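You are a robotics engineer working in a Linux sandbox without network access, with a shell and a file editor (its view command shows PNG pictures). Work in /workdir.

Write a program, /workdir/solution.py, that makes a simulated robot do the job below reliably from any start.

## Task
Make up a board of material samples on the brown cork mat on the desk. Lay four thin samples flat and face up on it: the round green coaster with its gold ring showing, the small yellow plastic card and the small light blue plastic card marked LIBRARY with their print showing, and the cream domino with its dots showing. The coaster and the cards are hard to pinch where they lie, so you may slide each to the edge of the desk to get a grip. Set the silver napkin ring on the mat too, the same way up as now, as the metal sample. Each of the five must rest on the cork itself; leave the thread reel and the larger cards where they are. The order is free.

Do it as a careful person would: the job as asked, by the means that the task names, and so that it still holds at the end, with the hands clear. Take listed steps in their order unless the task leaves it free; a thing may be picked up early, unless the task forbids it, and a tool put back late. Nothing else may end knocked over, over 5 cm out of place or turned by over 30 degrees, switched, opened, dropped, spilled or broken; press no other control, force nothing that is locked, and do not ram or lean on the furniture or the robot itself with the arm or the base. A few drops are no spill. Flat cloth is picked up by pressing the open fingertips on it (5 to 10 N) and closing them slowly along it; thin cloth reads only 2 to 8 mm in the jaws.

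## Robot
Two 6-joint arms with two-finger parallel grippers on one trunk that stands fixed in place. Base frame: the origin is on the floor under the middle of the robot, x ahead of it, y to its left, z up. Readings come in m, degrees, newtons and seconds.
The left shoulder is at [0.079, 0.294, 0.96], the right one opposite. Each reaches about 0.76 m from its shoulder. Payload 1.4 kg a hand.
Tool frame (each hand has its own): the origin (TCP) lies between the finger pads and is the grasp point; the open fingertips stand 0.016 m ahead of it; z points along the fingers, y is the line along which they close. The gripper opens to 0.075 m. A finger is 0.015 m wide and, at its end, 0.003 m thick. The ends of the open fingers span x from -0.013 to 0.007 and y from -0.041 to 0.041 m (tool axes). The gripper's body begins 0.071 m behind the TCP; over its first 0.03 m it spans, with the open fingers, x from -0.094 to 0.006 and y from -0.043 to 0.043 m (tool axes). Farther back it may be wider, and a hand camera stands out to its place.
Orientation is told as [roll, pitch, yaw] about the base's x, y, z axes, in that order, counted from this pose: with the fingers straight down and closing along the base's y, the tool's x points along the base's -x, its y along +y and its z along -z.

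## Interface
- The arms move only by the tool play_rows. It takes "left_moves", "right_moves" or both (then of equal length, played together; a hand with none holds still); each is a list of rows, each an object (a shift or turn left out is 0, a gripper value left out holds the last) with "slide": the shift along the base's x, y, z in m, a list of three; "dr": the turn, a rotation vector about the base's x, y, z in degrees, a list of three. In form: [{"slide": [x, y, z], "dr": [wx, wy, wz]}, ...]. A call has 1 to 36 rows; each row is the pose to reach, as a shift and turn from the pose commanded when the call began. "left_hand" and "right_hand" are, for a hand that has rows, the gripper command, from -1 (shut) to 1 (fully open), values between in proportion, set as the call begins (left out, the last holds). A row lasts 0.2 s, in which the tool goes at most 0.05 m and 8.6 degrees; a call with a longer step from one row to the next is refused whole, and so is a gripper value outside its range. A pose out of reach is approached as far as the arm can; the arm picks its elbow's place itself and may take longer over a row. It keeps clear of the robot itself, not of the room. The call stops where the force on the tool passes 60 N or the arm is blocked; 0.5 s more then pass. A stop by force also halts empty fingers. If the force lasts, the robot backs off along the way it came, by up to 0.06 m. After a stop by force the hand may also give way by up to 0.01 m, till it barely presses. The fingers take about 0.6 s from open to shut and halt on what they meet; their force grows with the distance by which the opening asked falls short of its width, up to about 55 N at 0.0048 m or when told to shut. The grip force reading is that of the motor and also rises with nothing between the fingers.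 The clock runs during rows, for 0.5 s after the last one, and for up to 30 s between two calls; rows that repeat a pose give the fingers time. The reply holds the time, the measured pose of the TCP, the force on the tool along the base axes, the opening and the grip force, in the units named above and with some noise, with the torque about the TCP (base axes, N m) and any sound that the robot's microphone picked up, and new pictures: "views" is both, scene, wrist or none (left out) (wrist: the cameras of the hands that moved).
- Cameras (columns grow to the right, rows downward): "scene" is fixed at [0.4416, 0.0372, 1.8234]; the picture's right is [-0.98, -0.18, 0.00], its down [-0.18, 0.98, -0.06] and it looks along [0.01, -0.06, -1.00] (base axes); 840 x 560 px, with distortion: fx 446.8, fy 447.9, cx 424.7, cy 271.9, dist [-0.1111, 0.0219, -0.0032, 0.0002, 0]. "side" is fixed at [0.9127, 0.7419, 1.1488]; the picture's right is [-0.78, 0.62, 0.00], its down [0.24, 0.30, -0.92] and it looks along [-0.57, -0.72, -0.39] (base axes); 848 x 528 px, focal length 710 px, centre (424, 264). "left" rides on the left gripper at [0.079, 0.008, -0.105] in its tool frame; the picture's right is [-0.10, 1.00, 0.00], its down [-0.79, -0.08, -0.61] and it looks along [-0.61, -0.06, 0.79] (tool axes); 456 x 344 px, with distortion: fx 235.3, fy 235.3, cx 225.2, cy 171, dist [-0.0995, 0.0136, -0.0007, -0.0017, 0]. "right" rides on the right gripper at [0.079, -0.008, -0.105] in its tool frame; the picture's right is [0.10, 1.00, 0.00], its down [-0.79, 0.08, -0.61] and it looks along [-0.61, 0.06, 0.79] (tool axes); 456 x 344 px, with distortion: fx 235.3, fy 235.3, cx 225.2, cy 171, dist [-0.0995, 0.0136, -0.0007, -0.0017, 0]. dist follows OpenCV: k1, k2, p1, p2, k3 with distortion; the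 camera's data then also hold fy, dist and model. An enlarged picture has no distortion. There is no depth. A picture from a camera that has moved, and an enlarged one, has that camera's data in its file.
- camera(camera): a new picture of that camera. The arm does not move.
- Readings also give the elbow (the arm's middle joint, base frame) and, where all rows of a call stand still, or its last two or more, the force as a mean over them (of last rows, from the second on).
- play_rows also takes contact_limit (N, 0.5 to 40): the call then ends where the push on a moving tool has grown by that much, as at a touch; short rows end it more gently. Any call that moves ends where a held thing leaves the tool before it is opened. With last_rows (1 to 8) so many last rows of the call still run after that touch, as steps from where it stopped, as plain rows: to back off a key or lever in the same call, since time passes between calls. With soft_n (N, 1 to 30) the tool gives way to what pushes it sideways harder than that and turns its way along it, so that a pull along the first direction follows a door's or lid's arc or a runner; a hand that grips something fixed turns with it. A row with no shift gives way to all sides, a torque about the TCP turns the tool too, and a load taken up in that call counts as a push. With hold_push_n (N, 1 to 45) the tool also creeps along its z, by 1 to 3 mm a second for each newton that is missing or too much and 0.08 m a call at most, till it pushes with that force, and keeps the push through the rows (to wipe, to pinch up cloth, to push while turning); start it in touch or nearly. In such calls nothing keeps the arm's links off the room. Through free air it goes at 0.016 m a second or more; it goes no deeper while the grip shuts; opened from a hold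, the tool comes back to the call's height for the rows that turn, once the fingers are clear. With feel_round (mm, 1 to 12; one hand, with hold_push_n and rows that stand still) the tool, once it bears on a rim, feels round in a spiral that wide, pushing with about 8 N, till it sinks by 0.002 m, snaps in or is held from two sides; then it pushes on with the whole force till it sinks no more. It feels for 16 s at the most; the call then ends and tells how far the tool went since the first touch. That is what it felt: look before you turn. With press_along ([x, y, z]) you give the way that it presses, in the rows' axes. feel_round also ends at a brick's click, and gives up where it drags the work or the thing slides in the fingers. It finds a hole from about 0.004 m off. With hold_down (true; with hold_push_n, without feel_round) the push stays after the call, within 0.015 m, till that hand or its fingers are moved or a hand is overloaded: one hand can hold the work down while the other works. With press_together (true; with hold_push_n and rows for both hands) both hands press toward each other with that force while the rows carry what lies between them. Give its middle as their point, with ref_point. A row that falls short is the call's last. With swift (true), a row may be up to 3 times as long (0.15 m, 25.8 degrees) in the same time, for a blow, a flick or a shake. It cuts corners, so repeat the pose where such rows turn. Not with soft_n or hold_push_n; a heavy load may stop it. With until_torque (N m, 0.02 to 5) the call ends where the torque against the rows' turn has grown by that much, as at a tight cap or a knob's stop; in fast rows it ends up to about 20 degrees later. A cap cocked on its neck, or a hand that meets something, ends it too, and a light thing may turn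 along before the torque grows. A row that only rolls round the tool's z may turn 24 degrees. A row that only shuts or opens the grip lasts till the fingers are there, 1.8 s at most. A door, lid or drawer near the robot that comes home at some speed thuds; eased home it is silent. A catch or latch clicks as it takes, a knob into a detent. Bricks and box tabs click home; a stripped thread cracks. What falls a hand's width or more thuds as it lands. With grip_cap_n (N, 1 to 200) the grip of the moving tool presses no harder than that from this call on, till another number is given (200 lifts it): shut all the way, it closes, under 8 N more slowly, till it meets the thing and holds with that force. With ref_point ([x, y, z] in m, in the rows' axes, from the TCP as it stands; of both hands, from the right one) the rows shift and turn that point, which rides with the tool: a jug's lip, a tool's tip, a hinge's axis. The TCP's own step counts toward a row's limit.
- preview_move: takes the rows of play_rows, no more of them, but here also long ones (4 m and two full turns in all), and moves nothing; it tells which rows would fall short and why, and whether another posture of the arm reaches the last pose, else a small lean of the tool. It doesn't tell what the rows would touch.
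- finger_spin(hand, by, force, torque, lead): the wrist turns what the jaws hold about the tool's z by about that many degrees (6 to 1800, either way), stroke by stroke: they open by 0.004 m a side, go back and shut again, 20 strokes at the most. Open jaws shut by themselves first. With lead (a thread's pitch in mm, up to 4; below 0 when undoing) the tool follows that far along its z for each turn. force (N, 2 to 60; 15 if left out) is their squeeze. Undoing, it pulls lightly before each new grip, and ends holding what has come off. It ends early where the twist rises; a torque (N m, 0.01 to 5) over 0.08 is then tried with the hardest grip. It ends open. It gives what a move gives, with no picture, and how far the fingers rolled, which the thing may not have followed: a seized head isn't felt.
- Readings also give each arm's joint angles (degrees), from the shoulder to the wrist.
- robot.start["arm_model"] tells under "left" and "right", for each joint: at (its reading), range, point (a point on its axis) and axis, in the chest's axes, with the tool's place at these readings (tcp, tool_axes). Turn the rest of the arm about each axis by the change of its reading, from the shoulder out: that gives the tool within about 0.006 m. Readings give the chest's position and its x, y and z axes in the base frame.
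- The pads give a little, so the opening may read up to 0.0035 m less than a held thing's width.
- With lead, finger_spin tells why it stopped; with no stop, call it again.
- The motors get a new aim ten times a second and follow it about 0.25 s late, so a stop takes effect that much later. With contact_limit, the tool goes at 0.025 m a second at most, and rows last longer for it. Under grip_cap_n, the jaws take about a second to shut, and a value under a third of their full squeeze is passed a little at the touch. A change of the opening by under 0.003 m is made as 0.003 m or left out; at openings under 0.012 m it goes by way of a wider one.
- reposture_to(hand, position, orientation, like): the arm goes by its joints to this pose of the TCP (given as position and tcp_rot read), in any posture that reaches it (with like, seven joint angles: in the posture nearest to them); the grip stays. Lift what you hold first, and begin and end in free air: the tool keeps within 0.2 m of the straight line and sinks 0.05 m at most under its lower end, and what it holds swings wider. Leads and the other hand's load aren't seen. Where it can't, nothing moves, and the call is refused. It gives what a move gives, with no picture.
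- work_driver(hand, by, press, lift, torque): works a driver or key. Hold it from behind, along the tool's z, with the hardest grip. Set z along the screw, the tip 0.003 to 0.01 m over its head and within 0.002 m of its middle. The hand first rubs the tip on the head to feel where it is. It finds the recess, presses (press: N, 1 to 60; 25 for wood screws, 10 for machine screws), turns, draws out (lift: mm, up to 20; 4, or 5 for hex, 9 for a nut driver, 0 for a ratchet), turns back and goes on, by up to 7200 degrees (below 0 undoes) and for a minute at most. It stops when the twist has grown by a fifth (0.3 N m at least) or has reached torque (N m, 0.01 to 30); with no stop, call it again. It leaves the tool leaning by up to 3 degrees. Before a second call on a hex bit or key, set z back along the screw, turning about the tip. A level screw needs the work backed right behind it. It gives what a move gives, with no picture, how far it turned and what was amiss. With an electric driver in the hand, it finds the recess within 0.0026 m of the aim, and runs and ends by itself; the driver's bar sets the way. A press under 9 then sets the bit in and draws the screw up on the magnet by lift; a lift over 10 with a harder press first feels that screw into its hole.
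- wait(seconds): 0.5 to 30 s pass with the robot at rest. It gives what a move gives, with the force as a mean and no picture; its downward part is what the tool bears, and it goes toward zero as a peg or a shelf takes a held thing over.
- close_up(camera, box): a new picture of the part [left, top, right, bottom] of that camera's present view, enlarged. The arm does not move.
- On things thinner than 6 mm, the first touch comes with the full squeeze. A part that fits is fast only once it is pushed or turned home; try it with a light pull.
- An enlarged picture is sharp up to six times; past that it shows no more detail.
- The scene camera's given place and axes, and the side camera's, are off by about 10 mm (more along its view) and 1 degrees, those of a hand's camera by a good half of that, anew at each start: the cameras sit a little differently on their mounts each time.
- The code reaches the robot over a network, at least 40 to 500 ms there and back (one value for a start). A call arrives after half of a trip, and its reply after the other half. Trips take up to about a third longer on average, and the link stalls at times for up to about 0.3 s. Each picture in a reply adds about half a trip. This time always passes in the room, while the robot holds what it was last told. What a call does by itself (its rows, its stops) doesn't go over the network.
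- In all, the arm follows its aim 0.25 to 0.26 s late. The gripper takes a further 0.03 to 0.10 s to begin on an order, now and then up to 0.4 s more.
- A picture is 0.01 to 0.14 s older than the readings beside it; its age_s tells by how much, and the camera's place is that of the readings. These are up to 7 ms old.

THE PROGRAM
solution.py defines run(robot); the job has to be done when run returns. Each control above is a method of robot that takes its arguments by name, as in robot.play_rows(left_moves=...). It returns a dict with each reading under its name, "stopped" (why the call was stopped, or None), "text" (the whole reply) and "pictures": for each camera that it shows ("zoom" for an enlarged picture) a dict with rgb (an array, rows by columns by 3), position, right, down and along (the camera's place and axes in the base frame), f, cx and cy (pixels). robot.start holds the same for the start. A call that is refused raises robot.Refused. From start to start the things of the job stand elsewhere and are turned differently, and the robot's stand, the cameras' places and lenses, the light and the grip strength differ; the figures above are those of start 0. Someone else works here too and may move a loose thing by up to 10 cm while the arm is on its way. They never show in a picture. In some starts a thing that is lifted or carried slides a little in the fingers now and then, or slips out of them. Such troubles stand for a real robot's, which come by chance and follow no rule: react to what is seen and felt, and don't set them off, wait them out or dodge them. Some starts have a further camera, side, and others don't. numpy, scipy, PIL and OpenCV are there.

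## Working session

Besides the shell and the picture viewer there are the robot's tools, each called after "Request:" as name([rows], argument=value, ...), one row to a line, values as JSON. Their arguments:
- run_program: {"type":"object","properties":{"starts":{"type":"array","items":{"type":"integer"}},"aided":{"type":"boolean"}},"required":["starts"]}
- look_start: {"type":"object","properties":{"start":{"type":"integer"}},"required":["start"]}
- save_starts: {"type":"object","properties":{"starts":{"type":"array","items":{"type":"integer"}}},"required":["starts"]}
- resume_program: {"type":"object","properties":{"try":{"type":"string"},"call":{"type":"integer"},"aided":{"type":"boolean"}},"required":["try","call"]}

Start 0 reads:
time_s: 0.0
left_position: [0.3452, 0.1932, 0.9207]
left_tcp_rot: [0.4, -0.2, 0.0]
left_contact_force: [0.5, 0.7, 0.0]
left_wrist_torque: [-0.01, -0.01, 0.02]
left_gripper_width: 0.075
left_grasp_force: 0.0
left_joint angles: [18.2, 17.4, 0.0, 98.0, 64.5, 90.4, 18.2]
left_elbow: [0.1541, 0.2691, 1.2119]
right_position: [0.3478, -0.5079, 0.9196]
right_tcp_rot: [-0.7, -0.1, -0.3]
right_contact_force: [0.4, -0.9, 0.4]
right_wrist_torque: [-0.02, -0.01, 0.02]
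right_gripper_width: 0.075
right_grasp_force: 0.1
right_joint angles: [-31.8, 27.0, 0.0, 84.8, 67.8, 90.6, -31.5]
right_elbow: [0.179, -0.374, 1.1949]
chest position: [-0.0001, -0.0001, 0.96]
chest axes: [[1.0, -0.0002, 0.0], [0.0002, 1.0, 0.0], [0.0, 0.0, 1.0]]
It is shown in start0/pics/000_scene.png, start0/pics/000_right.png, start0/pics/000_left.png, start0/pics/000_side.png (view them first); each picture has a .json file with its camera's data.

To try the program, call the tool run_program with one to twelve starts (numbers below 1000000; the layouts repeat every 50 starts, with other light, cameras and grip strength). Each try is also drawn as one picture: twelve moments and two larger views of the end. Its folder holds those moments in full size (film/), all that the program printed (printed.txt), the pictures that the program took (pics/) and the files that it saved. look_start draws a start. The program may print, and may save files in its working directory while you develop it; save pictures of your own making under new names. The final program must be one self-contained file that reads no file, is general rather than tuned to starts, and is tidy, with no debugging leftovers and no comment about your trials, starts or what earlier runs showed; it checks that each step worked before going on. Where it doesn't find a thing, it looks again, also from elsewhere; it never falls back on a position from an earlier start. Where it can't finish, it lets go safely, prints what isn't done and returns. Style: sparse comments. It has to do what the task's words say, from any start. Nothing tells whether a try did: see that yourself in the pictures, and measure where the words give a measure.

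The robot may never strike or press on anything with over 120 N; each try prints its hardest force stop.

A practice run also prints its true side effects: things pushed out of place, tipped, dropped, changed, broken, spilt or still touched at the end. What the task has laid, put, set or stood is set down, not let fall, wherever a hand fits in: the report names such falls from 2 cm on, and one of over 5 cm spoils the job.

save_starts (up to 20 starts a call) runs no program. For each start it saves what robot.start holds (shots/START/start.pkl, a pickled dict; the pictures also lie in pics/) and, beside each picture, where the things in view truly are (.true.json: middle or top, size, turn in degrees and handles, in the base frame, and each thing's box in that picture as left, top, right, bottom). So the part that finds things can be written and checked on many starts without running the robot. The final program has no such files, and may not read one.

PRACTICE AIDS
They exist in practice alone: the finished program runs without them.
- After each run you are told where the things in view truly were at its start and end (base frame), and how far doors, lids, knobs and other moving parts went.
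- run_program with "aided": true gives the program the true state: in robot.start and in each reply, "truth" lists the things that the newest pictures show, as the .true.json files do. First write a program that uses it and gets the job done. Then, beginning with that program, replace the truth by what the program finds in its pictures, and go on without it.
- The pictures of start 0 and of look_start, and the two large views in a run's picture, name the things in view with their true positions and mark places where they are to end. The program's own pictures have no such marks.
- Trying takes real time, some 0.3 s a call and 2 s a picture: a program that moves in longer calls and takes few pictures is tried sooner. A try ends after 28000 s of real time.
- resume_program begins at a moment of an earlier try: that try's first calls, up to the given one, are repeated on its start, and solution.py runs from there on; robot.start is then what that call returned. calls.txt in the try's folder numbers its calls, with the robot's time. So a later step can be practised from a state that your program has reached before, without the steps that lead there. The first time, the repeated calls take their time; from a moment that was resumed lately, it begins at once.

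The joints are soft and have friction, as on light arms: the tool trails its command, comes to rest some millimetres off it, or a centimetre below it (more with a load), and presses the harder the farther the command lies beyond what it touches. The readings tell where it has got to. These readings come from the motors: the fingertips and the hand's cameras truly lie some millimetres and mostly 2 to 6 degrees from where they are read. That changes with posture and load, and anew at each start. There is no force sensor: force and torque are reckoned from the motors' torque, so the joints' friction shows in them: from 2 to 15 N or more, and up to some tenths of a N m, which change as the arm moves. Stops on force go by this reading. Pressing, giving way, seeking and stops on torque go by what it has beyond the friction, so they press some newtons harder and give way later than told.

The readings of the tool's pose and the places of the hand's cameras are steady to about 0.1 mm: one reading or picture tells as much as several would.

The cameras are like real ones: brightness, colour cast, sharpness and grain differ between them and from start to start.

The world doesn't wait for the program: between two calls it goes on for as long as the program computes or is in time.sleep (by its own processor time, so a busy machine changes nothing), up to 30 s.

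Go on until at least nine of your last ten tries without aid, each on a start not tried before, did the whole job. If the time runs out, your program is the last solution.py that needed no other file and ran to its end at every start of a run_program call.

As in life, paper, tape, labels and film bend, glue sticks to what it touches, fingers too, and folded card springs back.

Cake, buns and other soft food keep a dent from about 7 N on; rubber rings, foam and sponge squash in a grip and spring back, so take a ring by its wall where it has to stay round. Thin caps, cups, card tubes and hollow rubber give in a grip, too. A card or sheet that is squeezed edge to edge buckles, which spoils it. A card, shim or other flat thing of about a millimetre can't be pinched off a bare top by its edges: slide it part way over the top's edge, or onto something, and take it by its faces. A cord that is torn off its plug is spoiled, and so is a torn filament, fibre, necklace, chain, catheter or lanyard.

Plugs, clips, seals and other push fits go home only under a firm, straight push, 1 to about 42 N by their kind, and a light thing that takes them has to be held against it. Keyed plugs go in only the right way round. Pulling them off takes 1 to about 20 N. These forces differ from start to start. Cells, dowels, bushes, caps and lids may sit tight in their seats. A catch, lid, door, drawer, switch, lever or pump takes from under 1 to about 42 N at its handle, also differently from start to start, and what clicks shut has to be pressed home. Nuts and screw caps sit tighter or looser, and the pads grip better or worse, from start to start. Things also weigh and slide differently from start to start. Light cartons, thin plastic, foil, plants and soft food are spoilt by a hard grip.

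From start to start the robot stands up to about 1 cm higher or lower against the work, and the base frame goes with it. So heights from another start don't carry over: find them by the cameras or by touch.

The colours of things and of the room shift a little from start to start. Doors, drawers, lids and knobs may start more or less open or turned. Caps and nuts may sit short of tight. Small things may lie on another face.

```bash
cd /workdir; ls -laR . | head -50; cat start0/pics/*.json; nproc; free -g; python3 -c "import cv2, scipy, numpy; print(cv2.__version__, scipy.__version__, numpy.__version__)"
```

```text
.:
total 16
drwxr-xr-x  4 agent agent 4096 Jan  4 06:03 .
drwxr-xr-x 22 root  root  4096 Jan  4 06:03 ..
drwxr-xr-x  2 agent agent 4096 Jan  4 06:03 pics
drwxr-xr-x  3 agent agent 4096 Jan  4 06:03 start0

./pics:
total 8
drwxr-xr-x 2 agent agent 4096 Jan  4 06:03 .
drwxr-xr-x 4 agent agent 4096 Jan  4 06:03 ..

./start0:
total 12
drwxr-xr-x 3 agent agent 4096 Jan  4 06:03 .
drwxr-xr-x 4 agent agent 4096 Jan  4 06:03 ..
drwxr-xr-x 2 agent agent 4096 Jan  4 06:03 pics

./start0/pics:
total 1732
drwxr-xr-x 2 agent agent   4096 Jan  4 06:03 .
drwxr-xr-x 3 agent agent   4096 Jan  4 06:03 ..
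-rw-r--r-- 1 agent agent    277 Jan  1  1970 000_left.json
-rw-r--r-- 1 agent agent 197105 Jan  1  1970 000_left.png
-rw-r--r-- 1 agent agent    275 Jan  1  1970 000_right.json
-rw-r--r-- 1 agent agent 196005 Jan  1  1970 000_right.png
-rw-r--r-- 1 agent agent    278 Jan  1  1970 000_scene.json
-rw-r--r-- 1 agent agent 697979 Jan  1  1970 000_scene.png
-rw-r--r-- 1 agent agent    198 Jan  1  1970 000_side.json
-rw-r--r-- 1 agent agent 650703 Jan  1  1970 000_side.png
{"position": [0.265, 0.2004, 1.0249], "right": [0.0974, 0.9952, 0.0074], "down": [0.7849, -0.0813, 0.6142], "along": [0.6119, -0.054, -0.7891], "f": 235.3, "cx": 225.2, "cy": 171.0, "fy": 235.3, "dist": [-0.0995, 0.0136, -0.0007, -0.0017, 0], "model": "radial", "age_s": 0.017}{"position": [0.2678, -0.5138, 1.0244], "right": [-0.0926, 0.9956, -0.0119], "down": [0.786, 0.0804, 0.613], "along": [0.6113, 0.0475, -0.79], "f": 235.3, "cx": 225.2, "cy": 171.0, "fy": 235.3, "dist": [-0.0995, 0.0136, -0.0007, -0.0017, 0], "model": "radial", "age_s": 0.03}{"position": [0.4416, 0.0372, 1.8234], "right": [-0.9833, -0.1821, 0.0], "down": [-0.1817, 0.9814, -0.0613], "along": [0.0112, -0.0603, -0.9981], "f": 446.8, "cx": 424.7, "cy": 271.9, "fy": 447.9, "dist": [-0.1111, 0.0219, -0.0032, 0.0002, 0], "model": "radial", "age_s": 0.086}{"position": [0.9127, 0.7419, 1.1488], "right": [-0.7836, 0.6213, 0.0], "down": [0.2393, 0.3018, -0.9229], "along": [-0.5733, -0.7232, -0.3851], "f": 709.8, "cx": 424.0, "cy": 264.0, "age_s": 0.068}2
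               total        used        free      shared  buff/cache   available
Mem:               3           0           3           0           0           3
Swap:              0           0           0
4.12.0 1.16.1 2.3.5
```

View /workdir/start0/pics/000_scene.png

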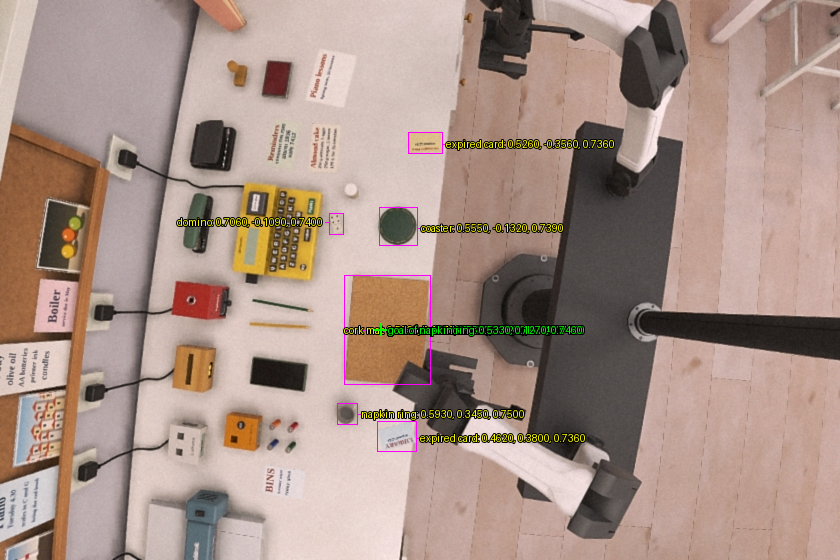

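View /workdir/start0/pics/000_side.png

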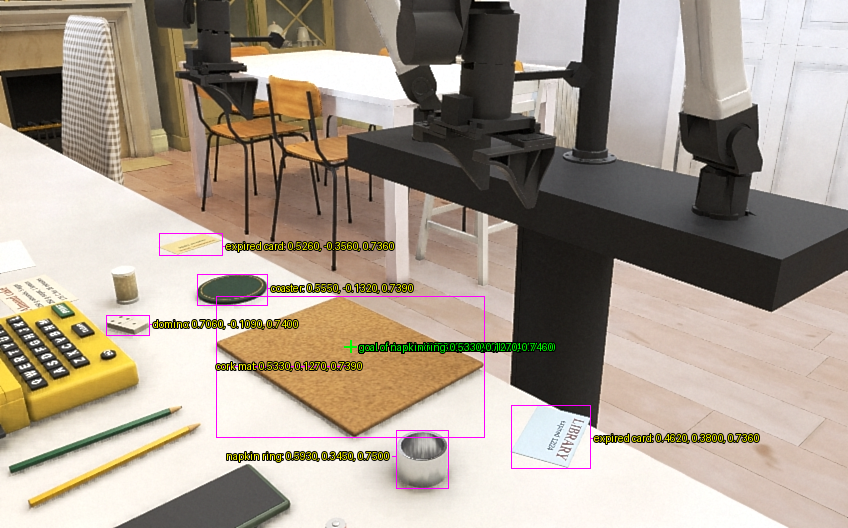

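View /workdir/start0/pics/000_left.png

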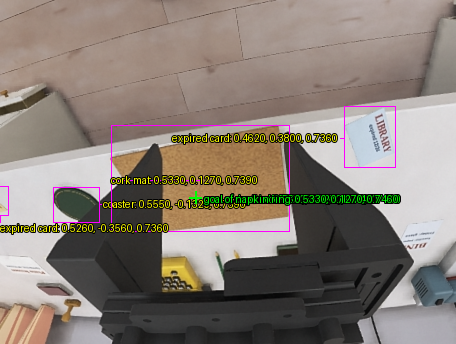

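View /workdir/start0/pics/000_right.png

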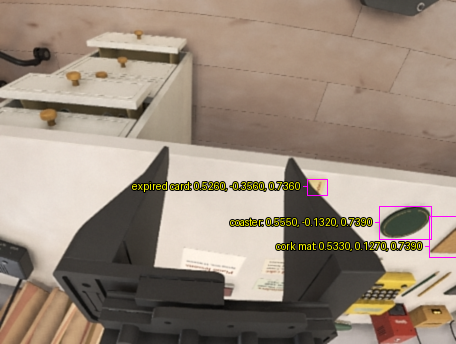

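Request:
save_starts(starts=[0,1,2,3,4,5,6,7,8,9,10,11,12,13,14,15,16,17,18,19])

```text
shots/0: start.pkl, pics/000_scene.true.json, pics/000_right.true.json, pics/000_left.true.json, pics/000_side.true.json
shots/1: start.pkl, pics/000_scene.true.json, pics/000_right.true.json, pics/000_left.true.json, pics/000_side.true.json
shots/2: start.pkl, pics/000_scene.true.json, pics/000_right.true.json, pics/000_left.true.json, pics/000_side.true.json
shots/3: start.pkl, pics/000_scene.true.json, pics/000_right.true.json, pics/000_left.true.json, pics/000_side.true.json
shots/4: start.pkl, pics/000_scene.true.json, pics/000_right.true.json, pics/000_left.true.json, pics/000_side.true.json
shots/5: start.pkl, pics/000_scene.true.json, pics/000_right.true.json, pics/000_left.true.json, pics/000_side.true.json
shots/6: start.pkl, pics/000_scene.true.json, pics/000_right.true.json, pics/000_left.true.json, pics/000_side.true.json
shots/7: start.pkl, pics/000_scene.true.json, pics/000_right.true.json, pics/000_left.true.json, pics/000_side.true.json
shots/8: start.pkl, pics/000_scene.true.json, pics/000_right.true.json, pics/000_left.true.json, pics/000_side.true.json
shots/9: start.pkl, pics/000_scene.true.json, pics/000_right.true.json, pics/000_left.true.json, pics/000_side.true.json
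shots/10: start.pkl, pics/000_scene.true.json, pics/000_right.true.json, pics/000_left.true.json, pics/000_side.true.json
shots/11: start.pkl, pics/000_scene.true.json, pics/000_right.true.json, pics/000_left.true.json, pics/000_side.true.json
shots/12: start.pkl, pics/000_scene.true.json, pics/000_right.true.json, pics/000_left.true.json, pics/000_side.true.json
shots/13: start.pkl, pics/000_scene.true.json, pics/000_right.true.json, pics/000_left.true.json, pics/000_side.true.json
shots/14: start.pkl, pics/000_scene.true.json, pics/000_right.true.json, pics/000_left.true.json, pics/000_side.true.json
shots/15: start.pkl, pics/000_scene.true.json, pics/000_right.true.json, pics/000_left.true.json, pics/000_side.true.json
shots/16: start.pkl, pics/000_scene.true.json, pics/000_right.true.json, pics/000_left.true.json, pics/000_side.true.json
shots/17: start.pkl, pics/000_scene.true.json, pics/000_right.true.json, pics/000_left.true.json, pics/000_side.true.json
shots/18: start.pkl, pics/000_scene.true.json, pics/000_right.true.json, pics/000_left.true.json, pics/000_side.true.json
shots/19: start.pkl, pics/000_scene.true.json, pics/000_right.true.json, pics/000_left.true.json, pics/000_side.true.json
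```

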